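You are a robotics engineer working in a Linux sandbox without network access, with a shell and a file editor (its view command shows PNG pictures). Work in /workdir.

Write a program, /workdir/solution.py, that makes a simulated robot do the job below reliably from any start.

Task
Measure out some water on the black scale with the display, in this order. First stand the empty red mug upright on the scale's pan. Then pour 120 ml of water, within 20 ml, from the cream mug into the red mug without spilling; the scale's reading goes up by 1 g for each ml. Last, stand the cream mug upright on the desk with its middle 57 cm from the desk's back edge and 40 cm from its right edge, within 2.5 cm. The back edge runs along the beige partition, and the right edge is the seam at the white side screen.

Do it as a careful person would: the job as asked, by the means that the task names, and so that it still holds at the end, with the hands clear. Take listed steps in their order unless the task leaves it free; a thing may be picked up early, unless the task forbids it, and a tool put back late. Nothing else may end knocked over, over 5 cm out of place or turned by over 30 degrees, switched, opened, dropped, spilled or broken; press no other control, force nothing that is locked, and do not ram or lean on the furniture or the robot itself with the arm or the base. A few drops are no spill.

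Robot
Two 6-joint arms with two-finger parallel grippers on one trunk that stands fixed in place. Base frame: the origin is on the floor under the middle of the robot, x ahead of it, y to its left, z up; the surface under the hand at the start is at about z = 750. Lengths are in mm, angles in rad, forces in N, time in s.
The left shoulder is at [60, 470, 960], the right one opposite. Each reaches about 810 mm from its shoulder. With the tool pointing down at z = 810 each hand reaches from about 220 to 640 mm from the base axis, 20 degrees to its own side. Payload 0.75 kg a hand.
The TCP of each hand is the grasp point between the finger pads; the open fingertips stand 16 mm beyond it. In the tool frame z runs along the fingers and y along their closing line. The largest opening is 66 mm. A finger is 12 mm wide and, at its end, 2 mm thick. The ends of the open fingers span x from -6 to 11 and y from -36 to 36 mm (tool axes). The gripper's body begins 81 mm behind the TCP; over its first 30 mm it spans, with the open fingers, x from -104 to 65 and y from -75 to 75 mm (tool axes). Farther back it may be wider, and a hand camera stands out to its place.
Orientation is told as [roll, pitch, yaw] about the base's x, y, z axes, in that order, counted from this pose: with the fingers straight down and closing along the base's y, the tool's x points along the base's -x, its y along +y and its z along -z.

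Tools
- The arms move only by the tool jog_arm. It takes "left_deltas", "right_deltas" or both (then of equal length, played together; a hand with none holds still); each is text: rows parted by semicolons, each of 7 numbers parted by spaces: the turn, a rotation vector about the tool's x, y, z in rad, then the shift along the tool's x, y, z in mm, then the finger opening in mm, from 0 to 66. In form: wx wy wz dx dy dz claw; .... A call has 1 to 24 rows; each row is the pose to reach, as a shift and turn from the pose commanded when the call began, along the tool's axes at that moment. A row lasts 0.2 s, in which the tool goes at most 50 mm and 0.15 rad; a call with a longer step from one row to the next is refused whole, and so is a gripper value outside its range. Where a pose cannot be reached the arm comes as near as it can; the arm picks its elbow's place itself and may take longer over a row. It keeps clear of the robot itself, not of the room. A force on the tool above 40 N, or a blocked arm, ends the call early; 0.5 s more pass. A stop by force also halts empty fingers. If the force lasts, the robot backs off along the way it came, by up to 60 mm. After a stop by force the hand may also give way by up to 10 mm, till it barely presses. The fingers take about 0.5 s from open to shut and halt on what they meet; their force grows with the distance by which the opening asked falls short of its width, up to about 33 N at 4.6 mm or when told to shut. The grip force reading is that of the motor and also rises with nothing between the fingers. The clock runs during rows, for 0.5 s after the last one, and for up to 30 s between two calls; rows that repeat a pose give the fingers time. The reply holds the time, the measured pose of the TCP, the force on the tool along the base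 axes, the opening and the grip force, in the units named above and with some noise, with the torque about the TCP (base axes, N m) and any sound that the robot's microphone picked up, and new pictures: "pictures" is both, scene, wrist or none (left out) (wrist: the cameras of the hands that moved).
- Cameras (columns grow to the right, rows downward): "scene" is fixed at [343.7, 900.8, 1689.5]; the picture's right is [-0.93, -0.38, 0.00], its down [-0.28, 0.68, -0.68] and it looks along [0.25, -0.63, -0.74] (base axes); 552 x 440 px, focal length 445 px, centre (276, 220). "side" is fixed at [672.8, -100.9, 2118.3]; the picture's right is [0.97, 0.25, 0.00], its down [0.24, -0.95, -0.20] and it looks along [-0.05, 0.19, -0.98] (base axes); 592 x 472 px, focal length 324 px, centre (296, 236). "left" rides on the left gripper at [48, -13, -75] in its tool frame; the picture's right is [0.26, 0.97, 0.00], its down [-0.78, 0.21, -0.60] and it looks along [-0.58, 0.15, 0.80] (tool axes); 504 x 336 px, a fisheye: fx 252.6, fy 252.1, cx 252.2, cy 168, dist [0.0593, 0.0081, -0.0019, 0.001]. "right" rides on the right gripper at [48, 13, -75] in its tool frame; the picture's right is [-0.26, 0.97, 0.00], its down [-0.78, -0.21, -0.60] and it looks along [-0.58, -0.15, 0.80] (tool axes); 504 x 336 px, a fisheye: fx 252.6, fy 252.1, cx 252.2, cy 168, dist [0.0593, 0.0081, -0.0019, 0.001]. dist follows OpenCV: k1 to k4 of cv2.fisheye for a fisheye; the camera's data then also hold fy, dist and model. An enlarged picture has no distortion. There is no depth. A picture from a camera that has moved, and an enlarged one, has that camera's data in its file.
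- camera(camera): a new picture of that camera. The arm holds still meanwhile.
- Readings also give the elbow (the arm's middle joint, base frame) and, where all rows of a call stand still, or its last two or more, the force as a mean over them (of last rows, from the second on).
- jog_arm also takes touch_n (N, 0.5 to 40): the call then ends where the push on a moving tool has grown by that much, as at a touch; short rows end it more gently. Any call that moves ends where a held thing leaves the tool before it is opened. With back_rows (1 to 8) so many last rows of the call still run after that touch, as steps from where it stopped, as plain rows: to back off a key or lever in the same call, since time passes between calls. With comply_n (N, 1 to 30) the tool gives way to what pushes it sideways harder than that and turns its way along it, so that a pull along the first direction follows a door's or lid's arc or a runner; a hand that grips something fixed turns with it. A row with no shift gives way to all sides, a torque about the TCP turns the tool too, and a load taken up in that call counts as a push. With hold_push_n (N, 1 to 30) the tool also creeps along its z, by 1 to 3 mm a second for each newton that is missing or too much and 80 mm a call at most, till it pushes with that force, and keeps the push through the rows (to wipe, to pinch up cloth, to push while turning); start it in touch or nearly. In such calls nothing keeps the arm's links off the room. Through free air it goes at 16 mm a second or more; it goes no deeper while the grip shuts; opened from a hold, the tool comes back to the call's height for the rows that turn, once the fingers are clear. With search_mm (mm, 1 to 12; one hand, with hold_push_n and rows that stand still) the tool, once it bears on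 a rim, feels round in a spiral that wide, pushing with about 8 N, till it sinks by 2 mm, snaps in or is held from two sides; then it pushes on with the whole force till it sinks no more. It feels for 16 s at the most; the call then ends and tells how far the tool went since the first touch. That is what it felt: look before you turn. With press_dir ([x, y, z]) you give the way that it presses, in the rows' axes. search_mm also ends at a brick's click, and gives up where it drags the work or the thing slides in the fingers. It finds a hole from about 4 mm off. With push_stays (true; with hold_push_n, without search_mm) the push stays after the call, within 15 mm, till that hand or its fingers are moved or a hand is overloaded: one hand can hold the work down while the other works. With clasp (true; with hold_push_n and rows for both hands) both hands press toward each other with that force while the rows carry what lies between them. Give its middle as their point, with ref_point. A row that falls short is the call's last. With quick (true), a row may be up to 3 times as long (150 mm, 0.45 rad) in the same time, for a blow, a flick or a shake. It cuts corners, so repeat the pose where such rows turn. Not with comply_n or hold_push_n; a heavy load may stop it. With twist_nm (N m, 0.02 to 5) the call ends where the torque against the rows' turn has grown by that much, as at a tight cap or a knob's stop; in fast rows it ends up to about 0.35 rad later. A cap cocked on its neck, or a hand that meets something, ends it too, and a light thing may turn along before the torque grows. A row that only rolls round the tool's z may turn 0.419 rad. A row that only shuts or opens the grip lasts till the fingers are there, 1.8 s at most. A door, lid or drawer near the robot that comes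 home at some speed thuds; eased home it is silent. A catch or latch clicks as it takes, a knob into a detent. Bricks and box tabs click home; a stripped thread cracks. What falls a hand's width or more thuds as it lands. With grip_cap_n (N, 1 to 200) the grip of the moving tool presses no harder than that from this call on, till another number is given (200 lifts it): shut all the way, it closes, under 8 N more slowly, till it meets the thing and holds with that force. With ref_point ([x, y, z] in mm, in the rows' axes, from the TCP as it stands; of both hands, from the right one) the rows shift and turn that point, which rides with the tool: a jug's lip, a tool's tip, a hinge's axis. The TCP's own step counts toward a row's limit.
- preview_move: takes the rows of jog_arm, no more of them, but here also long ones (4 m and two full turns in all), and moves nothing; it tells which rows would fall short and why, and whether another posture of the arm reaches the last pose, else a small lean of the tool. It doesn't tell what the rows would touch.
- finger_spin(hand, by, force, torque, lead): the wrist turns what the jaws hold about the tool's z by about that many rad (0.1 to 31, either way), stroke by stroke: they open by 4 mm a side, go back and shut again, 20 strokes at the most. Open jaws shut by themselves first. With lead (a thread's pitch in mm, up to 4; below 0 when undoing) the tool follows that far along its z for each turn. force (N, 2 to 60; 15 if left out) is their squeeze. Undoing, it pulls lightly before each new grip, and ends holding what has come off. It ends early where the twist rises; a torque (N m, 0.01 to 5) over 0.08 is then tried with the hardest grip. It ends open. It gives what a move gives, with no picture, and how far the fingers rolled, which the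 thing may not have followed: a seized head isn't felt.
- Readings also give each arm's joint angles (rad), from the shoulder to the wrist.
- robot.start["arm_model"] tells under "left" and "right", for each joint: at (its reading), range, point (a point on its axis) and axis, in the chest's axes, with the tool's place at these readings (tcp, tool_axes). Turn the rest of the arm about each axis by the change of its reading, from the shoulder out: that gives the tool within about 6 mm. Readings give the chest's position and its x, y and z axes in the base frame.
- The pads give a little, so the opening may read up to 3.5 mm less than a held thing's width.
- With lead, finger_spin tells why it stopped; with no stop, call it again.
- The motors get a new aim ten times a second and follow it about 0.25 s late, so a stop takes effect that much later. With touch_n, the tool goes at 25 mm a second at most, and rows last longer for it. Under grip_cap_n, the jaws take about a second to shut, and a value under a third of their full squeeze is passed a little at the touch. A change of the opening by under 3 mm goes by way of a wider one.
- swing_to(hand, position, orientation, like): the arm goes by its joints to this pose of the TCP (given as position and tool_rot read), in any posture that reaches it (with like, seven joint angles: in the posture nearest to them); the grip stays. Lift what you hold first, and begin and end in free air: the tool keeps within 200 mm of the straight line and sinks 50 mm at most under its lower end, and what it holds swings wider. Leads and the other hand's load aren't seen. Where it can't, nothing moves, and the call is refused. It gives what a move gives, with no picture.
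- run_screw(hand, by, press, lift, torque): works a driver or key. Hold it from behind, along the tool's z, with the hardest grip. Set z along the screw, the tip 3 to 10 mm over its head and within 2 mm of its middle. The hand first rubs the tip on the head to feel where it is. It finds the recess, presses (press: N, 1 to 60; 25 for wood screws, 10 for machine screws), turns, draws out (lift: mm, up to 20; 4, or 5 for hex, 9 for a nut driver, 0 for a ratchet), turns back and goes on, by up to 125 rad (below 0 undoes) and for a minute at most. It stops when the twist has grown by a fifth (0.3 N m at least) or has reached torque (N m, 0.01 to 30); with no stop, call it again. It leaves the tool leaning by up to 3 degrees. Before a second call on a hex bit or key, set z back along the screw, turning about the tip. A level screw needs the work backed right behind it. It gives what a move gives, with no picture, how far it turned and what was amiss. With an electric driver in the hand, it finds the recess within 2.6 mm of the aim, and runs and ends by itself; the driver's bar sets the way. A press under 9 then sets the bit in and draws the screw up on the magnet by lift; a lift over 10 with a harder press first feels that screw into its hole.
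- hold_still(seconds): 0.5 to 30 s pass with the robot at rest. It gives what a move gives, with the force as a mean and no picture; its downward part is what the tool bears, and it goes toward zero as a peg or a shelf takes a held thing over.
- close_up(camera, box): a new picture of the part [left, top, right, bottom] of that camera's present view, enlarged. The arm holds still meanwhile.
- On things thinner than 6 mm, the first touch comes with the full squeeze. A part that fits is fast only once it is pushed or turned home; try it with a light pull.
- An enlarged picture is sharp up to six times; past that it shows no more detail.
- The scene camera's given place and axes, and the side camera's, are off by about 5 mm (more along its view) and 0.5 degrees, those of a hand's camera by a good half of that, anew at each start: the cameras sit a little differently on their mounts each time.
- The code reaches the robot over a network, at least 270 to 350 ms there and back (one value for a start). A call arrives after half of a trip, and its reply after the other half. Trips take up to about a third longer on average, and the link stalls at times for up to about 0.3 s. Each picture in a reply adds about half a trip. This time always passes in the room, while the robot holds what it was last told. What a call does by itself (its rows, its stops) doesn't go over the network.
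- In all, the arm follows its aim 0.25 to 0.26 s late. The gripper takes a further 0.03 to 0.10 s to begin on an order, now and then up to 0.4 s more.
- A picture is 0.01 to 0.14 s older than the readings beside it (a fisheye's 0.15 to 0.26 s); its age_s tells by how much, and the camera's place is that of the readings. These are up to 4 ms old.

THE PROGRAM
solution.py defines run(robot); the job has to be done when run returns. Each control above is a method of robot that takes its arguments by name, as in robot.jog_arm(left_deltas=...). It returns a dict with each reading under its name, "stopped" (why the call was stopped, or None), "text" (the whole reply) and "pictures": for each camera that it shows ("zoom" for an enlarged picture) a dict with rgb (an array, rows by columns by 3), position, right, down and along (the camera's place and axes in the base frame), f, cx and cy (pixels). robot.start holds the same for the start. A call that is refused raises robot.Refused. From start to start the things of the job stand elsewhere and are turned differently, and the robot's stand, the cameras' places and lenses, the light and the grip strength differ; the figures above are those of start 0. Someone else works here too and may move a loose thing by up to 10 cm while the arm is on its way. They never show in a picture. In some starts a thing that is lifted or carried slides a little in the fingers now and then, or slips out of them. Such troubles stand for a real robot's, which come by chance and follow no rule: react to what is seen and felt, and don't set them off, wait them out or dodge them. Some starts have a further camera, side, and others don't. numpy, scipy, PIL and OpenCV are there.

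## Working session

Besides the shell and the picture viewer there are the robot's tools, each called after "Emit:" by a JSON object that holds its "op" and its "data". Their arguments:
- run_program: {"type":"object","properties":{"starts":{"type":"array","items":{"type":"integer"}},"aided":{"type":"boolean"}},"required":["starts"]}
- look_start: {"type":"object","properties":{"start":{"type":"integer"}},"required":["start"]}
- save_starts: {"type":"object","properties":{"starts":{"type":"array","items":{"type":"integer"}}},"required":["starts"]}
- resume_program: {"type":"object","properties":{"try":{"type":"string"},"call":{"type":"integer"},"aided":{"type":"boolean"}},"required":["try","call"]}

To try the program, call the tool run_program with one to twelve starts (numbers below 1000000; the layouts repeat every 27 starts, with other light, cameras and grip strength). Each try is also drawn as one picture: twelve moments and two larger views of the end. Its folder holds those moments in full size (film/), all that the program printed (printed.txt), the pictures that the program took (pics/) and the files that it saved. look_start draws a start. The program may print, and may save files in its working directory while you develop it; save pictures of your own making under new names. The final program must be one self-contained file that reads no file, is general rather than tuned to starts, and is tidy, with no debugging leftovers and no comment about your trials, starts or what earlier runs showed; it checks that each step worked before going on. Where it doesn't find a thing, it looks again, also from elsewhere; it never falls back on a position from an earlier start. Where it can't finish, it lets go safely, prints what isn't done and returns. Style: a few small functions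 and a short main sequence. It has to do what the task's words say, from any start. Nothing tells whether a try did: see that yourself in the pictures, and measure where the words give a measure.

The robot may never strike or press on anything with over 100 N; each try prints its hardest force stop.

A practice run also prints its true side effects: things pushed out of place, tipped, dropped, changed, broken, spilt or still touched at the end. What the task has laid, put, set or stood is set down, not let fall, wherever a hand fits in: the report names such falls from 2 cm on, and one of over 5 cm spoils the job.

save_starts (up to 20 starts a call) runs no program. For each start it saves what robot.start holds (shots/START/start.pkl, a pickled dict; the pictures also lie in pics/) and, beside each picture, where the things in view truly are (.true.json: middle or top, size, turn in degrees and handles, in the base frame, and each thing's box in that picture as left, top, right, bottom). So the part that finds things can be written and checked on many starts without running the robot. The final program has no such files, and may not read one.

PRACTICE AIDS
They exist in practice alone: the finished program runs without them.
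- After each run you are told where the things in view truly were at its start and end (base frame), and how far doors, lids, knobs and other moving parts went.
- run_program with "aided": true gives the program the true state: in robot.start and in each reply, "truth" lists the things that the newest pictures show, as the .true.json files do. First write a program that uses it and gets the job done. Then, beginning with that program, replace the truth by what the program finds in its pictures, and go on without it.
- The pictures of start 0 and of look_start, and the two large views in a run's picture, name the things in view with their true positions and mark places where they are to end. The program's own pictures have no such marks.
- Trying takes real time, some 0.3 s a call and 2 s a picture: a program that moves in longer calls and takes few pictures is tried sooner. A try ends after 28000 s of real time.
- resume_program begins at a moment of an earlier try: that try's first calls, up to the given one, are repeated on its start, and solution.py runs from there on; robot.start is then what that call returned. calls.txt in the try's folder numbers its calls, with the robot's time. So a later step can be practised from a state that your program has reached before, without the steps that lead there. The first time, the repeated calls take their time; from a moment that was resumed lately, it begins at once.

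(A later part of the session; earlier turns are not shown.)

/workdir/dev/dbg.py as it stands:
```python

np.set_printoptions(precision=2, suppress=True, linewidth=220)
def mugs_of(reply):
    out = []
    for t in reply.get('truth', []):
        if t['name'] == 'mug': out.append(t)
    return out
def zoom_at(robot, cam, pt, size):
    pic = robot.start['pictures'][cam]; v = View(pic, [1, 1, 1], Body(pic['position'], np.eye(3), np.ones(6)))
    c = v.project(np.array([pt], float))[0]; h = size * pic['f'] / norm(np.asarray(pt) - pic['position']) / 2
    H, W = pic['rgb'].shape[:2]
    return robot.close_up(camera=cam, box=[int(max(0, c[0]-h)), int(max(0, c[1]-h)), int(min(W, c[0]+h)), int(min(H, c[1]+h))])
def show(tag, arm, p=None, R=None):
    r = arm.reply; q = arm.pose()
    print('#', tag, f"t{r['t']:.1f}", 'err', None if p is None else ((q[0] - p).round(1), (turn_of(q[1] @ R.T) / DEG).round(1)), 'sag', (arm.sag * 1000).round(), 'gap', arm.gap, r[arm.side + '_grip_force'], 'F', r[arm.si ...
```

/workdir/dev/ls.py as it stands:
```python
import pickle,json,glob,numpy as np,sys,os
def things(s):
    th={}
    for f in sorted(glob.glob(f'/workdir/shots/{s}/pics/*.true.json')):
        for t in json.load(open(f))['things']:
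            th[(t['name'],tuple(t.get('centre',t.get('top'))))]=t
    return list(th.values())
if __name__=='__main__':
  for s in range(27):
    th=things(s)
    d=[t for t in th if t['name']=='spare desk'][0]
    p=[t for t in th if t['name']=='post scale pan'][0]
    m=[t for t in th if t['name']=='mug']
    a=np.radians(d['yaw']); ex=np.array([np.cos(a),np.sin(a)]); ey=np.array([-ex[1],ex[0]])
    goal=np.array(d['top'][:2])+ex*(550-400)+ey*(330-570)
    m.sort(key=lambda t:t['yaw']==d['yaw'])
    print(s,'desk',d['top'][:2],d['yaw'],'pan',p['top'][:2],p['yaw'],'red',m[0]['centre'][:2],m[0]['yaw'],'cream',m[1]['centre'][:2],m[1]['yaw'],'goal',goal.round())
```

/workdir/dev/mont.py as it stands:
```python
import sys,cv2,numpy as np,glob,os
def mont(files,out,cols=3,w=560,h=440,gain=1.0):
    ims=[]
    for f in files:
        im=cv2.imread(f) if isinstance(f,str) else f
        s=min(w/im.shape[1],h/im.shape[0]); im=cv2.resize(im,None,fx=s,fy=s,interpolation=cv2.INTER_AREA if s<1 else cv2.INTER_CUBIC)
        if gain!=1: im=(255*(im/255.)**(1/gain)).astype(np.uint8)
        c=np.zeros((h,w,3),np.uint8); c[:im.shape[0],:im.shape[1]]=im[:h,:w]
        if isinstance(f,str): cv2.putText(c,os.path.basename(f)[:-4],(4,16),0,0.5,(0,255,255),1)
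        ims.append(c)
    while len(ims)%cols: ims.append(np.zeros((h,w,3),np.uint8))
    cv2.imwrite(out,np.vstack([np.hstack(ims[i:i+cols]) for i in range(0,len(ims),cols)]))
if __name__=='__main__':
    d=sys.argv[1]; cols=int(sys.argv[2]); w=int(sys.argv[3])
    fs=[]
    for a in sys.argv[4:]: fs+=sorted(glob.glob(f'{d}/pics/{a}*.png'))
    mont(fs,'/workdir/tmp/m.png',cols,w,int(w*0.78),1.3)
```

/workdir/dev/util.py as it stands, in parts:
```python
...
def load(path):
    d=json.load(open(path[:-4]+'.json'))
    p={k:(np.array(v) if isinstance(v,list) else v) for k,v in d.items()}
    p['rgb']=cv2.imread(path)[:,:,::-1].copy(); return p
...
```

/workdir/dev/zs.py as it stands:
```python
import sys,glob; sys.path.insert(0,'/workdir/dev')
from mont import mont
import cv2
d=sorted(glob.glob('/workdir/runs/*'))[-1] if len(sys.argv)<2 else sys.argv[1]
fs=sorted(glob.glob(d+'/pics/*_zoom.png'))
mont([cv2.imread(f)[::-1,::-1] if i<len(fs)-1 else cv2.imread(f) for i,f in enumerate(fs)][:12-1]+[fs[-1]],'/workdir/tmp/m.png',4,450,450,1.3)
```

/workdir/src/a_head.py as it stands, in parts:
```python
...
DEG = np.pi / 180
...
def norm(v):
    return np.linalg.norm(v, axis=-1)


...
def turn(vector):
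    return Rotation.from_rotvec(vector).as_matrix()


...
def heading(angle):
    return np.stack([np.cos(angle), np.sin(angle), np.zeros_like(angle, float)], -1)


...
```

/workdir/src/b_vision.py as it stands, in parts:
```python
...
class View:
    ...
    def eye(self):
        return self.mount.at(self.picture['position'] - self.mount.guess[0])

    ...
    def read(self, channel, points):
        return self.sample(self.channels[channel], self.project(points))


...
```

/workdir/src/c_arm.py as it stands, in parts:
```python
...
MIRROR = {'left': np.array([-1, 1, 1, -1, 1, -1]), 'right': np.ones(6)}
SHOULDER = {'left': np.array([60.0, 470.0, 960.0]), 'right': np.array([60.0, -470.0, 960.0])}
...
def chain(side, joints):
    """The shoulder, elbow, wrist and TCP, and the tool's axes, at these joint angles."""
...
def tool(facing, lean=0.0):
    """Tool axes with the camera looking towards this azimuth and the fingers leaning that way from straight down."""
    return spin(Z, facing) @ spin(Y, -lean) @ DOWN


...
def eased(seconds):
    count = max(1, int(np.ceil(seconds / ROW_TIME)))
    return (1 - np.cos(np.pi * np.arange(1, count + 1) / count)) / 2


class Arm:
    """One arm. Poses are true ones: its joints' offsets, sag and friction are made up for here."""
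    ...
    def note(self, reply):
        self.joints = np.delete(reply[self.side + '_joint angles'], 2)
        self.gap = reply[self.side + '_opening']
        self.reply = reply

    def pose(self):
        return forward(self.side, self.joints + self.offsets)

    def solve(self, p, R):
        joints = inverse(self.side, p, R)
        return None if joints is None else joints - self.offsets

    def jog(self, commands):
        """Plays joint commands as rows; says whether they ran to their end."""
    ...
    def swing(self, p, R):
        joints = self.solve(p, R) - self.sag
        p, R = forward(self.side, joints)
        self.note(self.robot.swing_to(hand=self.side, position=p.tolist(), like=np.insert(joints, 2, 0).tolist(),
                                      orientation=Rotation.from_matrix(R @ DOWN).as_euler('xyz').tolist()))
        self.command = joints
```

```bash
cd /workdir && python3 - <<'E'
import cv2
im=cv2.imread('/workdir/tmp/m.png'); print(im.shape)
E
```

```text
(900, 1800, 3)
```

View /workdir/tmp/m.png

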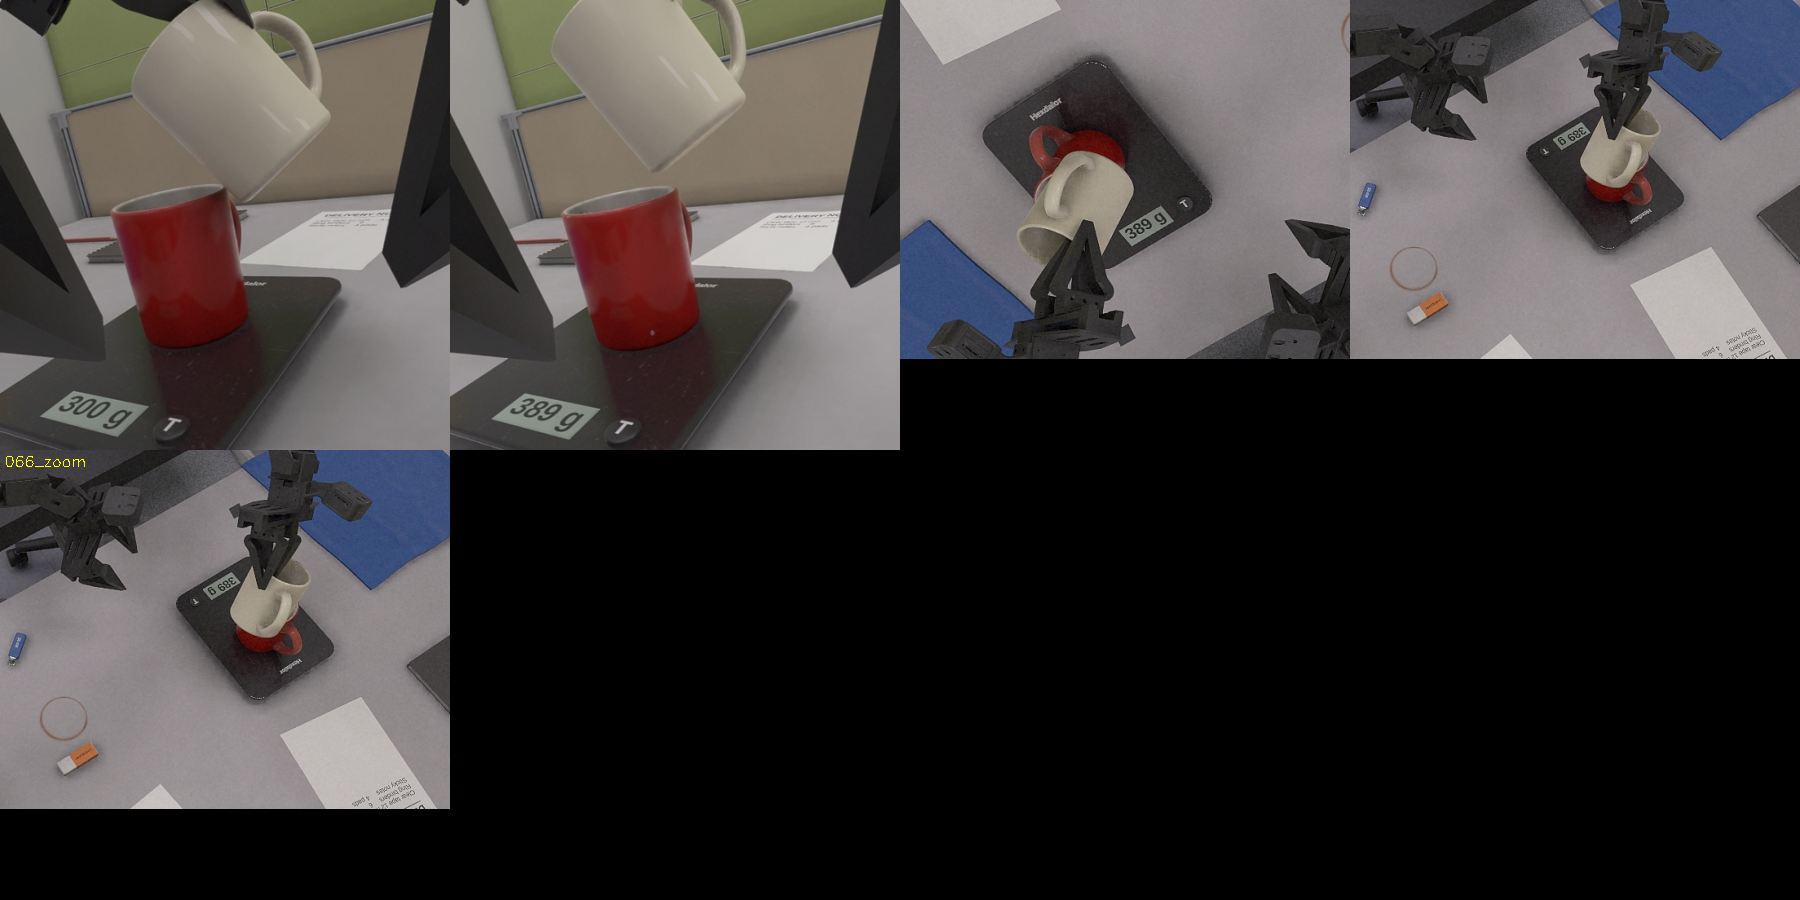

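```bash
cd /workdir && tail -5 runs/012_start4/calls.txt && cat > dev/p.py <<'E'
def burst(top, r0):
    up = [(t, r0, 10) for t in np.linspace(34, top - 2, 7)[1:]]
    return up + [(top, r0 + 1, 10), (top, r0 + 3, 10), (top, r0 + 5, 10), (top, 10, 10), (top, 11, 10)] + [(t, 12, 12 + 1.5 * i) for i, t in enumerate(np.linspace(top, 34, 7)[1:])] + [(34, 12, 20)]
BURSTS = [(burst(77, 2), -4), (burst(80, 4), -5)]
E
sed -i 's/^    L.swing(\*pose(0, 0, 25)).*/    L.swing(*pose(30, 5, 25))/; s/^    sweep(\[(t, 0, 25 - t \/ 3).*/    sweep([(32, 5, 20), (34, 3, 16)])/' dev/e7.py && cat src/a_head.py src/b_vision.py src/c_arm.py dev/dbg.py dev/p.py dev/e7.py > solution.py
```

```text
44 89.7 s close_up
45 95.2 s jog_arm
46 95.6 s close_up
47 96.2 s close_up
48 96.8 s close_up
```

Emit:
{"op": "resume_program", "data": {"try": "012_start4", "call": 48, "aided": true}}

```text
start 4: the program ran to its end; ended at 114 s after 10 calls; force stops 0; side effects: mug is still touched; picture: runs/013_start4/film.png
truly, at the start (base frame, mm): mug middle [327.0, 119.0, 797.0], turned -136.0 degrees; post scale pan top [537.0, 320.0, 768.0], turned -90.0 degrees; mug middle [480.0, 1.0, 797.0], turned -90.0 degrees; spare desk top [610.0, 360.0, 750.0], turned -90.0 degrees; usb stick middle [340.0, -20.0, 754.0], turned -50.0 degrees; post scale tare button middle [433.0, 265.0, 769.0], slid to -0.0 (shut 0.0, open 2.0); post scale middle [519.0, 320.0, 759.0], turned -90.0 degrees; eraser middle [549.0, -40.0, 756.0], turned -90.0 degrees
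truly, at the end (base frame, mm): mug middle [552.0, 318.0, 815.0], turned 0.0 degrees; post scale pan top [537.0, 320.0, 768.0], turned -90.0 degrees; mug middle [560.0, 269.0, 942.0], turned -36.0 degrees; spare desk top [610.0, 360.0, 750.0], turned -90.0 degrees; post scale tare button middle [433.0, 265.0, 769.0], slid to -0.0 (shut 0.0, open 2.0); usb stick middle [340.0, -20.0, 754.0], turned -50.0 degrees; post scale middle [519.0, 320.0, 759.0], turned -90.0 degrees; eraser middle [549.0, -40.0, 756.0], turned -90.0 degrees; delivery note middle [800.0, 300.0, 750.0], its own corners [[706.0, 388.0, 750.0], [686.0, 241.0, 750.0], [894.0, 212.0, 750.0], [914.0, 359.0, 750.0]], 100% lying open; memo sheet middle [760.0, -20.0, 750.0], its own corners [[648.0, 43.0, 750.0], [663.0, -105.0, 750.0], [872.0, -83.0, 751.0], [857.0, 65.0, 751.0]], 100% lying open
truly, parts that move: post scale tare button slides from 0 (shut) to 2 (open) mm: -0 at the start, -0 to -0 on the way, -0 at the end
# sweep(34, 3, 16) t99.9 err (array([ 0.2, -0.7,  3.8]), array([ 0.1, -0.1, -0.3])) sag [ 1. 27.  2. -9. 12.  9.] gap 4.8 29.8 F [4.4, -2.0, -0.9] None 
    [([552.0, 318.0, 815.0], 0.0, 0, [768.0, 863.0]), ([564.0, 260.0, 934.0], -36.0, 30, [858.0, 1011.0])] [548.4 252.3 977.8]
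# sweep(34, 12, 20) t105.4 err (array([-1. ,  0.6, -5.2]), array([ 0.4,  0.6, -0.2])) sag [-1. 33. 13. -2.  3. -2.] gap 4.7 30.3 F [1.0, 0.4, -6.1] None 
    [([552.0, 318.0, 815.0], 0.0, 0, [768.0, 863.0]), ([561.0, 270.0, 942.0], -36.0, 30, [866.0, 1018.0])] [546.3 262.6 986.1]
# sweep(34, 12, 20) t111.7 err (array([-0.6,  0.6, -4.8]), array([ 0.3,  0.4, -0.2])) sag [-1. 32. 12.  0.  0. -4.] gap 4.6 30.3 F [4.0, -0.4, -5.0] None 
    [([552.0, 318.0, 815.0], 0.0, 0, [768.0, 863.0]), ([560.0, 270.0, 941.0], -36.0, 31, [865.0, 1018.0])] [546.7 262.5 986.5]
```

```bash
cd /workdir && rm tmp/m.png; python3 dev/zs.py
```

```text
(no output)
```

View /workdir/tmp/m.png

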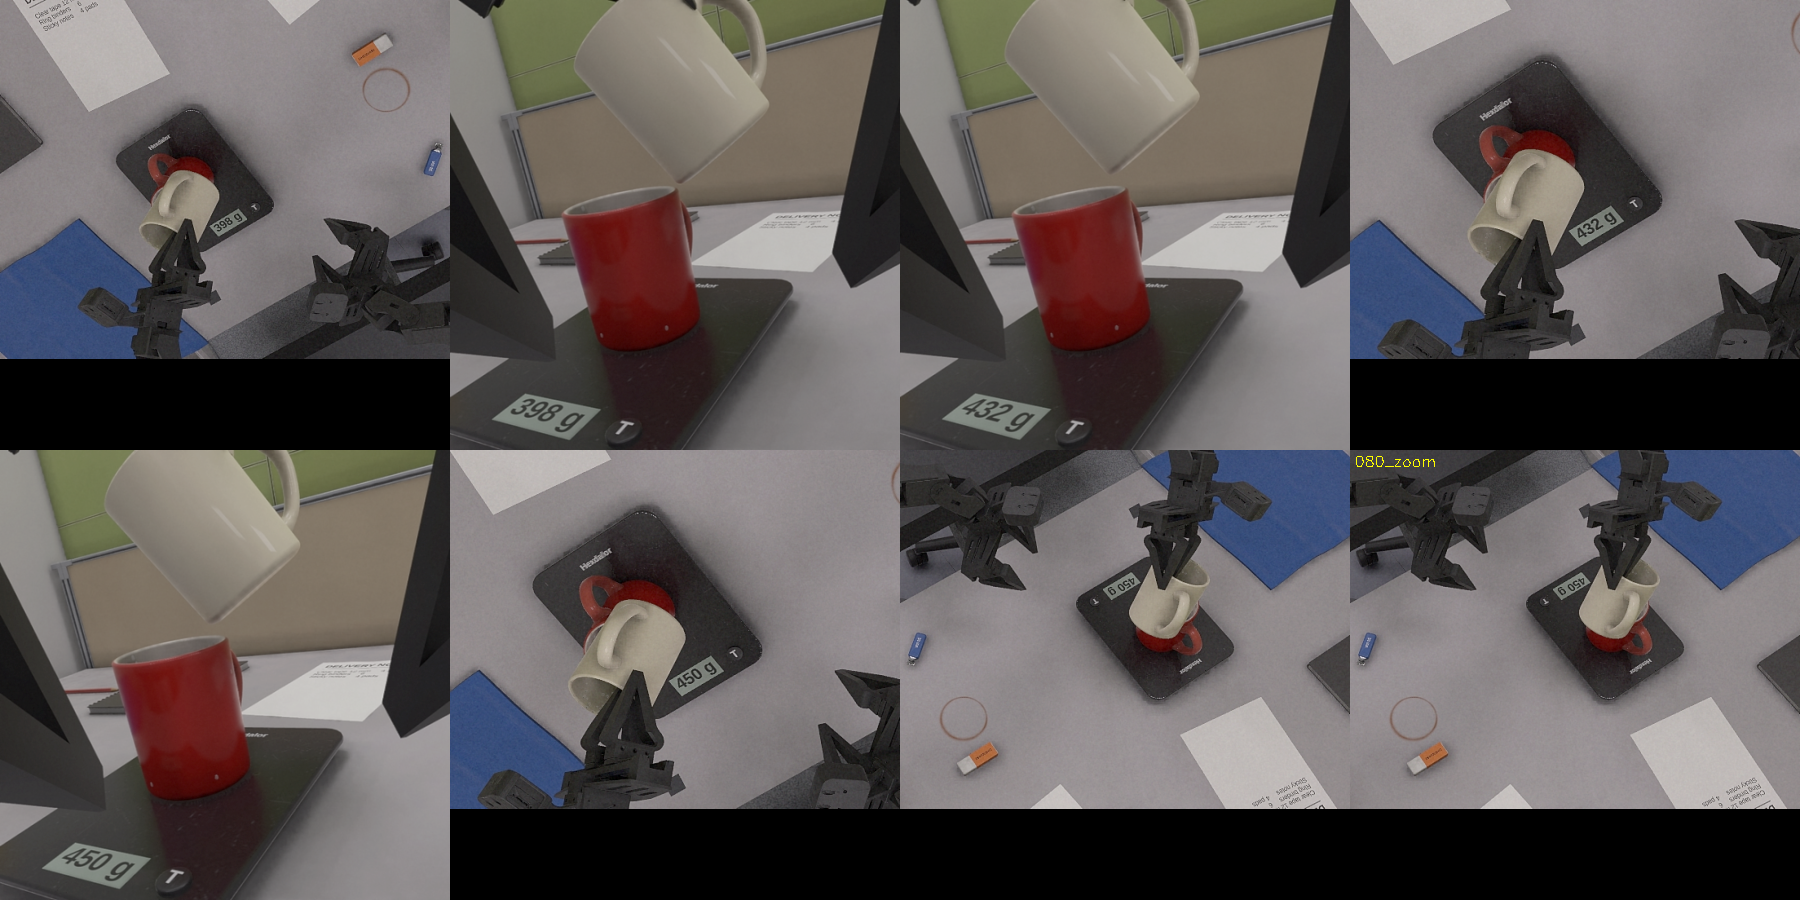

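```bash
cd /workdir && python3 dev/ls.py | grep -- -135; python3 - <<'E'
import sys; sys.path.insert(0,'dev')
from ls import things
for t in things(0):
    if 'scale' in t['name'] or 'mug' in t['name']: print(t)
E
cat > dev/e8.py <<'E'
def run(robot):
    import pickle
    rng = np.random.default_rng(1); log = []
    for side in ('left', 'right'):
        A = Arm(robot, side)
        if side == 'left': A.offsets = np.array([-2.71, -0.32, 0.16, 7.64, -1.17, 0.94]) * DEG; A.opening = 0; A.sag = np.array([0, 45, 10, 0, 1, 2]) / 1000
        p, R = A.pose(); A.swing(p + 10 * Z, R)
        n = 0
        while n < 36:
            s = 1 if side == 'left' else -1
            az, r = -s * rng.uniform(0, 0.6), rng.uniform(290, 680)
            p = SHOULDER[side] * [1, 1, 0] + r * heading(az) + Z * rng.uniform(965, 1060)
            R = tool(az + rng.uniform(-0.7, 0.7), 30 * DEG if side == 'left' else rng.uniform(0, 0.9))
            if side == 'left': R = turn(-(R[:, 0] * [1, 1, 0]) / norm(R[:2, 0]) * -rng.uniform(0, 0.3)) @ R
            q = A.solve(p, R)
            if q is None or q[4] < 0.3 or p[1] * s < 110: continue
            n += 1
            q0, c0 = A.joints, A.command
            T = max(1.0, np.abs(q - c0).max() / rng.choice([0.2, 0.4]))
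            A.jog([c0 + (q - c0) * k for k in eased(min(T, 4.6))]); q1 = A.joints
            A.note(robot.hold_still(seconds=0.7))
            log.append((side, c0, q0, q, q1, A.joints, T))
    pickle.dump(log, open('armlog.pkl', 'wb'))
E
cat src/a_head.py src/b_vision.py src/c_arm.py dev/dbg.py dev/e8.py > solution.py
```

```text
0 desk [827.0, 35.0] -135.0 pan [672.0, 134.0] -135.0 red [470.0, 107.0] -16.0 cream [545.0, -117.0] -135.0 goal [551.  99.]
1 desk [757.0, -35.0] -135.0 pan [592.0, 73.0] -135.0 red [425.0, 11.0] 39.0 cream [528.0, -158.0] -135.0 goal [481.  29.]
2 desk [757.0, -35.0] -135.0 pan [612.0, 53.0] -135.0 red [382.0, 31.0] 73.0 cream [513.0, -187.0] -135.0 goal [481.  29.]
9 desk [757.0, -35.0] -135.0 pan [600.0, 64.0] -135.0 red [377.0, -2.0] 163.0 cream [431.0, -127.0] -135.0 goal [481.  29.]
16 desk [757.0, -35.0] -135.0 pan [611.0, 54.0] -135.0 red [401.0, 30.0] -62.0 cream [489.0, -209.0] -135.0 goal [481.  29.]
{'name': 'mug', 'centre': [470.0, 107.0, 797.0], 'size': [116.0, 78.0, 95.0], 'yaw': -16.0, 'tilt': 0, 'foot_top_z': [750.0, 845.0], 'handles': [[521.0, 92.0, 805.0]], 'box': [247, 226, 274, 248]}
{'name': 'post scale pan', 'top': [672.0, 134.0, 768.0], 'size': [146.0, 140.0], 'yaw': -135.0}
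{'name': 'mug', 'centre': [545.0, -117.0, 797.0], 'size': [116.0, 78.0, 95.0], 'yaw': -135.0, 'tilt': 0, 'foot_top_z': [750.0, 845.0], 'handles': [[507.0, -155.0, 805.0]], 'box': [251, 285, 279, 306]}
```

Emit:
{"op": "resume_program", "data": {"try": "008_start4", "call": 30, "aided": true}}

```text
start 4: the program ran to its end; ended at 465 s after 146 calls; force stops 6, the hardest at 40 N; side effects: mug is still touched; picture: runs/014_start4/film.png
truly, at the start (base frame, mm): mug middle [327.0, 119.0, 797.0], turned -136.0 degrees; post scale pan top [537.0, 320.0, 768.0], turned -90.0 degrees; mug middle [480.0, 1.0, 797.0], turned -90.0 degrees; spare desk top [610.0, 360.0, 750.0], turned -90.0 degrees; usb stick middle [340.0, -20.0, 754.0], turned -50.0 degrees; post scale tare button middle [433.0, 265.0, 769.0], slid to -0.0 (shut 0.0, open 2.0); post scale middle [519.0, 320.0, 759.0], turned -90.0 degrees; eraser middle [549.0, -40.0, 756.0], turned -90.0 degrees
truly, at the end (base frame, mm): mug middle [488.0, 346.0, 815.0], turned 35.0 degrees; post scale pan top [537.0, 320.0, 768.0], turned -90.0 degrees; mug middle [452.0, 447.0, 933.0], turned -63.0 degrees; spare desk top [610.0, 360.0, 750.0], turned -90.0 degrees; router power plug middle [748.0, -427.0, 777.0], turned -99.0 degrees; router power button middle [751.0, -456.0, 779.0], slid to -0.0 (shut 0.0, open 2.0); network plug middle [726.0, -521.0, 779.0], turned -99.0 degrees; sticky note middle [790.0, -484.0, 814.0], turned -88.0 degrees; front left aerial middle [782.0, -346.0, 799.0], turned to 63.7 degrees (shut 0.0, open 75.0); front right aerial middle [720.0, -597.0, 820.0], turned to -16.2 degrees (shut 0.0, open -75.0); post scale middle [519.0,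 320.0, 759.0], turned -90.0 degrees; post scale tare button middle [433.0, 265.0, 769.0], slid to -0.0 (shut 0.0, open 2.0); left aerial middle [853.0, -414.0, 835.0], turned to -11.8 degrees (shut 0.0, open -75.0); wireless router middle [842.0, -514.0, 782.0], turned -99.0 degrees; rear left aerial middle [892.0, -407.0, 824.0], turned to -0.4 degrees (shut 0.0, open 75.0); microfibre cloth middle [401.0, 679.0, 753.0], its own corners [[223.0, 833.0, 743.0], [248.0, 511.0, 754.0], [570.0, 531.0, 753.0], [544.0, 853.0, 755.0]], 100% lying open
truly, parts that move: post scale tare button slides from 0 (shut) to 2 (open) mm: -0 at the start, -0 to -0 on the way, -0 at the end; front left aerial turns from 0 (shut) to 75 (open) degrees: 63.7 at the start, 63.7 to 63.7 on the way, 63.7 at the end; left aerial turns from 0 (shut) to -75 (open) degrees: -11.8 at the start, -11.8 to -11.8 on the way, -11.8 at the end; front right aerial turns from 0 (shut) to -75 (open) degrees: -16.2 at the start, -16.2 to -16.2 on the way, -16.2 at the end; rear left aerial turns from 0 (shut) to 75 (open) degrees: -0.4 at the start, -0.4 to -0.4 on the way, -0.4 at the end; back left aerial turns from 0 (shut) to 75 (open) degrees: 5 at the start, 5 to 5 on the way, 5 at the end; router power button slides from 0 (shut) to 2 (open) mm: -0 at the start, -0 to -0 on the way, -0 at the end
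```

```bash
cd /workdir && ls runs/014_start4; grep -n -i "stop\|force" runs/014_start4/calls.txt | head; cat > dev/fit.py <<'E'
exec(open('/workdir/src/a_head.py').read()+open('/workdir/src/c_arm.py').read())
import pickle
np.set_printoptions(precision=1,suppress=True,linewidth=200)
log=pickle.load(open('/workdir/runs/014_start4/armlog.pkl','rb'))
for side,c0,q0,c,q1,q2,T in log:
    pts,R=chain(side,q2); sh=pts[0]; f=heading((q2*MIRROR[side])[0])
    print(side[0],pts[3].round(),'lever',((pts[1:]-sh)@f).round(),'move',((q2-q0)*1000).round(),'err',((q2-c)*1000).round(),'creep',((q2-q1)*1000).round(),round(T,1))
E
python3 dev/fit.py
```

```text
armlog.pkl
calls.txt
film
film.png
printed.txt
solution.py
l [682. 264. 962.] lever [281. 577. 651.] move [-489.  347. -548. -285.  297.  775.] err [  2.   8.  43.   8. -13.   6.] creep [ 0.  2. -2.  0.  0.  0.] 1.9
l [667. 263. 930.] lever [280. 579. 639.] move [ -15.  -10.   89.   89.    7. -178.] err [  106.   781. -1077.  -749.    98.  1545.] creep [ 0.  0. -3. -2.  0.  4.] 8.6
l [659. 265. 908.] lever [279. 579. 630.] move [ -6. -11.  80.  28. -23. -53.] err [  195.  1020. -1223.  -534.   324.  1045.] creep [ 1.  2. -4. -2.  1.  3.] 3.3
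l [650. 269. 885.] lever [278. 577. 621.] move [  0.  -9.  87.  -1. -34.   9.] err [   50.  1167. -1468.    65.   560.   -58.] creep [ 0.  0. -4.  2.  2.  0.] 7.8
l [641. 275. 868.] lever [277. 575. 611.] move [ -7.  -7.  63.  12. -14. -19.] err [  209.  1275. -1277.  -171.   326.   494.] creep [0. 1. 0. 0. 0. 0.] 6.7
l [627. 269. 857.] lever [276. 573. 600.] move [  -5.   -8.   35.   75.   17. -161.] err [  64.  517. -348. -552.  -77. 1158.] creep [ 0.  2. -2. -2. -2.  0.] 3.3
l [ 366.  387. 1007.] lever [-64. 225. 313.] move [   23. -1334.  1466.  -145.  -440.   407.] err [  7.  53.  15.  -7. -11.  15.] creep [ 0. -2.  2.  0.  0.  0.] 3.6
l [485. 233. 990.] lever [111. 400. 483.] move [ 195.  582. -574.  -21.   16. -183.] err [ -0.  33.  30.  -5. -16.  24.] creep [ 1.  0. -4.  0.  0.  0.] 3.0
l [542. 207. 997.] lever [199. 498. 546.] move [ -239.   335.  -569.   702.   414. -1151.] err [  6.  33.  33. -16. -19.   4.] creep [ 0.  0. -2.  0.  0.  0.] 5.7
l [ 680.  431. 1016.] lever [238. 536. 618.] move [-223.  185. -346. -660.  -35. 1231.] err [  7.  28.  45.  -5. -19.   9.] creep [ 0.  2.  0. -2. -1.  0.] 6.1
l [ 347.  427. 1003.] lever [-96. 196. 290.] move [    9. -1210.  1570.   284.  -421.  -354.] err [ 14.  46.  21. -18. -17.  22.] creep [0. 0. 2. 1. 0. 0.] 4.0
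l [ 594.  397. 1021.] lever [168. 467. 532.] move [  129.   901. -1053.  -453.   323.   584.] err [  2.  33.  29.   0. -12.  10.] creep [ 0.  4. -9.  0.  5.  0.] 5.3
l [668. 282. 970.] lever [250. 550. 635.] move [  63.  375. -501.  281.    9. -701.] err [ 3. 43. 18. -3. -5. 10.] creep [ 0.  2. -4.  0.  2.  0.] 3.5
l [630. 212. 958.] lever [249. 549. 625.] move [123.  -9.  44.  12.  12.  55.] err [-135.  160.  -15.   -0.  -36.  -45.] creep [-2.  0. -3.  0.  0.  0.] 1.0
l [ 391.  312. 1004.] lever [ 55. 345. 358.] move [ -253.  -769.  1019.   618.    98. -1188.] err [  6.  66.   4. -24. -18.   6.] creep [ 0.  0.  0.  0.  0. -2.] 6.0
l [ 455.  381. 1000.] lever [ 56. 346. 402.] move [-137.    5.    2. -114. -233.  192.] err [  5.  34.  17. -15. -14.  -0.] creep [-1.  4. -2.  0.  0.  2.] 1.2
l [444. 470. 979.] lever [ 58. 341. 377.] move [-276.    5.   71.  101.   37. -187.] err [  9.  29.   4. -22. -18.   7.] creep [-1.  2.  0.  1.  3.  0.] 1.0
l [552. 238. 980.] lever [159. 451. 542.] move [ 708.  358. -459. -710. -201. 1642.] err [-4. 40. 12.  1. -2. -3.] creep [ 1.  0.  0.  0. -4.  0.] 8.3
l [428. 278. 972.] lever [ 96. 380. 408.] move [ -232.  -229.   328.   747.   246. -1480.] err [  3.  70.   4. -23. -16.   5.] creep [0. 0. 0. 0. 0. 0.] 7.4
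l [375. 424. 969.] lever [-52. 224. 318.] move [ -77. -489.  562. -623. -441. 1266.] err [  3.  58.   6. -16. -10.  17.] creep [ 0. -2.  1. -2.  0.  2.] 6.3
l [491. 434. 982.] lever [ 58. 340. 432.] move [ -85.  360. -415.   26.   59. -180.] err [  7.  31.  23. -20. -16.  24.] creep [ 0.  0. -2.  0.  0. -2.] 2.2
l [556. 194. 964.] lever [188. 483. 567.] move [ 361.  473. -633.  208.  204. -457.] err [ -4.  36.  25.  -7. -16.   6.] creep [ 0.  2. -3.  0.  0.  0.] 1.6
l [423. 446. 960.] lever [ 19. 294. 363.] move [-518. -599.  827.  174. -136. -412.] err [  9.  65.   1. -26. -12.  17.] creep [-2. -2.  2.  0.  0. -2.] 2.1
l [ 552.  144. 1007.] lever [198. 498. 589.] move [  663.   641. -1019.  -406.   246.  1010.] err [ -7.  37.  28.   4. -14.  -5.] creep [ 0.  2. -1.  0.  0.  1.] 2.6
l [532. 179. 975.] lever [207. 505. 551.] move [ -192.    37.    12.   497.   199. -1218.] err [  2.  39.   8. -18. -16.   7.] creep [0. 2. 2. 0. 0. 0.] 3.1
l [543. 429. 991.] lever [132. 426. 481.] move [-473. -295.  412.  -10. -162.  258.] err [  8.  71.   5. -19. -11.   3.] creep [ 0.  0.  0.  0. -2.  0.] 2.4
l [ 393.  369. 1027.] lever [-25. 270. 347.] move [ 272. -529.  509. -208. -106.  210.] err [-4. 60.  8. -6. -9. -4.] creep [ 0. -1.  1. -2.  0.  0.] 1.3
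l [627. 421. 949.] lever [194. 487. 569.] move [-174.  769. -731.  -47.  -63.   52.] err [  4.  36.  19. -16.  -6.   6.] creep [-2.  1. -2.  0. -2.  0.] 2.0
l [ 449.  260. 1019.] lever [ 62. 356. 443.] move [ 422. -483.  466.  -46.  -11.  379.] err [ -7.  66.  14.  -5. -10.  -7.] creep [ 0. -2.  2.  0.  0.  0.] 1.3
l [ 488.  391. 1020.] lever [ 96. 392. 429.] move [-480.  115. -155.  395.  314. -805.] err [  8.  30.  18. -26. -16.   6.] creep [ 0.  0. -1.  0.  0.  0.] 2.0
l [444. 283. 986.] lever [ 67. 353. 427.] move [ 381.  -99.  232. -244. -328.  309.] err [-2. 69.  7. -7. -8. -5.] creep [ 2.  0.  0. -3.  0.  1.] 1.0
l [ 536.  464. 1023.] lever [114. 412. 473.] move [-492.  164. -334.  134.  238. -131.] err [  9.  29.  24. -24. -18.   7.] creep [ 0.  2. -2.  2.  0.  0.] 1.3
l [ 417.  380. 1014.] lever [ 36. 329. 362.] move [ 174. -266.  350.   47.   64. -499.] err [  4.  61.   6. -22. -19.   9.] creep [ 2. -2.  2.  0.  1.  0.] 2.5
l [671. 368. 991.] lever [227. 527. 618.] move [ 154.  720. -932. -562. -104. 1534.] err [ 1. 42. 12. -5. -1. -0.] creep [ 0.  0. -1.  0. -1.  1.] 3.9
l [626. 338. 910.] lever [216. 505. 581.] move [ -14.  -53.  331.  272. -198. -696.] err [  5.  89.  -4. -24.   1.  16.] creep [ 0. -2.  3.  0. -2.  0.] 1.8
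l [431. 443. 984.] lever [ 21. 304. 369.] move [-276. -717.  777.  269.   14. -323.] err [  9.  60.   7. -21. -22.   7.] creep [ 0. -2.  2.  0.  0.  0.] 3.8
r [ 405. -295.  971.] lever [ 41. 319. 381.] move [ -187.    89.   641.   454.  -997. -1041.] err [ 1.  0.  0. -6.  5.  7.] creep [-2.  0.  2.  0.  0.  0.] 2.6
r [ 559. -307.  961.] lever [146. 428. 522.] move [ 136.  361. -407. -897. -132. 1857.] err [-2.  5.  9.  5.  5. -7.] creep [ 1.  0.  0. -3. -1.  3.] 4.7
r [ 394. -351. 1046.] lever [-14. 283. 350.] move [  63. -543.  328.  143.  342.  -78.] err [ 0. 25.  3. -4. -3.  3.] creep [ 0. -2.  1.  0.  2.  0.] 1.4
r [ 419. -305.  973.] lever [ 85. 373. 395.] move [ -10.  327. -174.  192.   73.   -2.] err [ 2.  3. 13. -3. -6. -1.] creep [-1.  2. -2.  0.  2.  0.] 1.7
r [ 554. -412. 1004.] lever [110. 389. 484.] move [ -599.    87.     3.  1025.  -361. -2115.] err [  2.   4.   2. -12.   4.   9.] creep [ 0.  0.  1.  0. -2. -1.] 10.6
r [ 381. -400. 1014.] lever [ -6. 289. 328.] move [  386.  -386.   204. -1011.   366.  1810.] err [-2. 25.  0.  1. -3. -3.] creep [ 0.  0.  0. -2.  0.  2.] 4.6
r [ 384. -414. 1027.] lever [-60. 234. 328.] move [-189. -179.  185.  293. -293. -798.] err [ 3. 26. -3. -7.  9. 11.] creep [ 0.  0.  0.  0. -2.  0.] 4.1
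r [ 598. -329.  973.] lever [259. 555. 556.] move [  175.  1207. -1572.  -195.   841.   538.] err [ -4.  -2.  26.   5. -14.  -7.] creep [ 0.  1. -2.  0.  0.  0.] 8.0
r [ 434. -451.  995.] lever [-36. 237. 375.] move [ -175. -1127.  1723.  -149. -1345.    41.] err [ -1.  26.  -4.  16.  12. -15.] creep [ 0. -2.  2.  0. -1.  0.] 8.8
r [ 670. -461.  963.] lever [205. 490. 601.] move [ 102.  853. -966. -698.  364. 1025.] err [ 1.  5. 13.  1. -5. -1.] creep [ 2.  0. -2.  0.  0.  0.] 5.1
r [ 439. -287.  962.] lever [ 86. 369. 421.] move [  294.  -452.   472.   779.   222. -1005.] err [-2. 33.  4.  1. -1.  1.] creep [ 0. -2.  2.  2.  0. -1.] 5.0
r [ 373. -390. 1041.] lever [ 11. 310. 323.] move [-233. -248.   -4.   80.  449. -398.] err [ 4. 30.  6. -5.  1.  2.] creep [-1.  0. -2.  0.  2. -1.] 1.1
r [ 528. -437.  970.] lever [ 91. 370. 469.] move [-224.  266.   26.  181. -739. -173.] err [ 3.  5. -2. -6. 15.  5.] creep [0. 0. 0. 0. 0. 0.] 3.8
r [ 589. -194. 1043.] lever [187. 487. 595.] move [ 405.  356. -750.    6.  334.    7.] err [-4. 10.  5. -1.  5.  1.] creep [ 0.  0. -2.  0.  0.  0.] 3.8
r [ 358. -440.  965.] lever [-43. 227. 286.] move [-628. -800. 1263.  410. -122. -943.] err [ 1. 26. -6. -6.  9. -3.] creep [ 0.  0.  1.  0. -1.  0.] 3.2
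r [ 630. -350.  963.] lever [243. 543. 582.] move [  452.  1060. -1542.  -730.   514.  1796.] err [ -3.   8.  11.   3.  -2. -11.] creep [ 0.  0. -1.  0.  1.  0.] 4.5
r [ 541. -306.  991.] lever [126. 417. 508.] move [ 106. -494.  768.   35. -541. -335.] err [-2. 39.  4.  1.  2. -1.] creep [ 0.  0.  2.  0. -2.  0.] 3.9
r [ 651. -301.  963.] lever [223. 522. 614.] move [ -47.  394. -529.  -22.  123.   53.] err [ 3.  3. 16.  3. -4. -4.] creep [ 0.  0. -1.  0.  0.  0.] 1.4
r [ 421. -329.  991.] lever [ 30. 312. 379.] move [ -146.  -719.   970.   642.   -74. -1323.] err [  2.  31.  -3. -11.   8.   6.] creep [-1. -2.  3.  0.  0. -5.] 6.7
r [ 370. -459.  979.] lever [-65. 194. 286.] move [  279.  -314.   487. -1613.  -148.  2721.] err [-4. 21. -3.  9.  4. -5.] creep [ 0. -2.  2. -9.  0. 14.] 6.8
r [ 491. -469.  966.] lever [133. 425. 431.] move [ -440.   665.  -955.  1082.   538. -1821.] err [ 2.  4. 10. -4. -2.  1.] creep [-2.  0. -2.  0.  0.  0.] 9.1
r [ 456. -451. 1006.] lever [ 67. 361. 396.] move [  -5. -229.  184.  107.  -98. -305.] err [ 3. 33.  0. -7.  5.  9.] creep [0. 0. 2. 0. 0. 0.] 1.6
r [ 661. -368. 1027.] lever [203. 503. 604.] move [ 305.  505. -662. -606. -199. 1309.] err [-2.  8.  8.  7.  8. -5.] creep [ 2.  2. -2. -2.  0.  4.] 6.6
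r [ 591. -412.  960.] lever [171. 463. 533.] move [-125. -131.  330.  283.  -23. -295.] err [ 2. 43.  1.  4.  3. -1.] creep [ 0. -2.  2.  2.  0.  0.] 1.0
r [ 515. -324.  999.] lever [ 85. 369. 473.] move [ 272. -312.  410. -302. -260.  319.] err [ -6.  35.  -1.  15.   6. -16.] creep [ 0. -1.  2. -2. -2.  0.] 1.0
r [ 478. -216.  988.] lever [125. 416. 487.] move [ 187.  137. -234.  249.  258. -176.] err [-3.  3. 12.  2. -6.  0.] creep [ 0.  0. -2.  0.  0.  0.] 1.3
r [ 576. -350. 1004.] lever [142. 432. 520.] move [-215.   65.  -38. -425.  -75.  506.] err [  2.   4.  11.  13.   6. -10.] creep [ 0.  2. -2.  0.  0.  2.] 1.3
r [ 506. -349. 1009.] lever [ 68. 357. 462.] move [ -98. -260.  274.  499. -162. -831.] err [ 2. 34.  0. -4.  4.  6.] creep [ 0. -2.  0.  0. -2.  0.] 4.2
r [ 483. -417. 1011.] lever [109. 407. 426.] move [-190.  140. -295.  174.  609. -218.] err [ 3.  5. 10. -4. -1. -1.] creep [0. 0. 0. 0. 0. 0.] 3.1
r [ 620. -225.  990.] lever [215. 512. 605.] move [  131.   413.  -410.   599.  -368. -1087.] err [ -0.   2.  17. -11.   1.   8.] creep [ 0.  0.  0.  0. -2.  0.] 2.7
r [ 366. -267. 1001.] lever [-16. 269. 366.] move [ 386. -831. 1019. -751. -229. 1286.] err [-3. 25. -0.  3.  8. -9.] creep [ 0. -4.  2.  1. -2.  0.] 3.3
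r [ 532. -442. 1020.] lever [ 46. 323. 471.] move [-507.  203. -122. -382. -385.  368.] err [ 3.  2. 11. -9.  8. 11.] creep [ 0.  0. -2.  0.  0.  0.] 2.6
r [ 453. -372. 1038.] lever [ 60. 359. 405.] move [ 109.   49. -347.  536.  870. -617.] err [ 0.  3. 10. -0. -1.  2.] creep [ 0.  0. -1.  3.  1. -1.] 2.2
r [ 620. -112. 1016.] lever [263. 556. 663.] move [  384.   836. -1140.  -223.   -34.   333.] err [ -0.  20. -13.   1.  17.  -4.] creep [ 0.  0. -2.  0.  2.  0.] 5.6
r [ 473. -416. 1001.] lever [ 70. 363. 416.] move [-479. -805. 1232.  181. -126. -208.] err [ 1. 35.  1.  1.  5.  1.] creep [ 0. -2.  2.  2.  0.  0.] 3.0
r [ 585. -414.  962.] lever [201. 500. 528.] move [  -8.  489. -599.  -57.  241.  447.] err [ 4.  8.  8. -1. -2. -1.] creep [ 0.  2. -4.  0.  0.  0.] 1.5
```

```bash
cd /workdir && cat > dev/fit.py <<'E'
exec(open('/workdir/src/a_head.py').read()+open('/workdir/src/c_arm.py').read())
import pickle
np.set_printoptions(precision=1,suppress=True,linewidth=200)
log=pickle.load(open('/workdir/runs/014_start4/armlog.pkl','rb'))
def drop(side,q,fn):
    z=fn(*chain(side,q)); return -np.array([fn(*chain(side,q+s))-z for s in 1e-4*np.eye(6)])/1e-4/1000
rows=[]
for i,(side,c0,q0,c,q1,q2,T) in enumerate(log):
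    e=(q2-c)*1000
    pts,R=chain(side,q2)
    if np.abs(e).max()>100 or norm(pts[2]-pts[0])>572: continue
    G=drop(side,q2,lambda p,R:(0.8*p[1]+1.0*p[2]+0.45*p[3])[2])
    P=drop(side,q2,lambda p,R:(p[3]+R@[-17,37,30])[2])*(0.55 if side=='left' else 0)
    rows.append((e,(q2-q0)*1000,G,P,side))
for j in range(6):
    A=[];b=[];sd=[]
    for e,m,G,P,side in rows:
        if abs(m[j])<60: continue
        s=np.sign(m[j]); A.append([G[j],P[j],-s,-s*abs(G[j]),-s*abs(P[j])]); b.append(e[j]); sd.append(side=='left')
    A=np.array(A);b=np.array(b);sd=np.array(sd)
    x=np.linalg.solve(A.T@A+1e-5*np.eye(5),A.T@b); r=b-A@x
    print(j,x,'rms',r[sd].std().round(1),r[~sd].std().round(1),'mean',r[sd].mean().round(1),r[~sd].mean().round(1),'Grange',np.abs(A[:,0]).max().round(3),np.abs(A[:,1]).max().round(3))
E
python3 dev/fit.py
```

```text
0 [0.  0.  3.2 0.  0. ] rms 3.1 1.9 mean 2.1 -0.1 Grange 0.0 0.0
1 [ 28.1 120.5  12.2   6.7  24.3] rms 4.0 2.2 mean 0.4 0.3 Grange 0.987 0.346
2 [ 12.4  46.5  43.7 -84.2  10.2] rms 5.9 3.0 mean 0.0 -0.0 Grange 0.484 0.227
3 [ 374.6 -177.2    4.8 -171.6  136.7] rms 5.4 5.8 mean -10.8 -1.3 Grange 0.048 0.074
4 [  93.5 -287.9    5.   -40.5   24.2] rms 4.6 3.0 mean -0.5 -0.1 Grange 0.061 0.065
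5 [  0.  734.5   4.    0.   75.9] rms 7.2 5.1 mean -0.2 -0.5 Grange 0.0 0.011
```

```bash
cd /workdir && ls shots/16/pics shots/3/pics; python3 - <<'E'
import sys; sys.path.insert(0,'dev')
from mont import mont
import glob
fs=[]
for s in (16,3):
    for c in ('scene','side','right'): fs+=glob.glob(f'shots/{s}/pics/*_{c}.png')
mont(fs,'tmp/m.png',3,640,510,1.2)
E
```

```text
shots/16/pics:
000_left.json
000_left.png
000_left.true.json
000_right.json
000_right.png
000_right.true.json
000_scene.json
000_scene.png
000_scene.true.json
000_side.json
000_side.png
000_side.true.json

shots/3/pics:
000_left.json
000_left.png
000_left.true.json
000_right.json
000_right.png
000_right.true.json
000_scene.json
000_scene.png
000_scene.true.json
000_side.json
000_side.png
000_side.true.json
```

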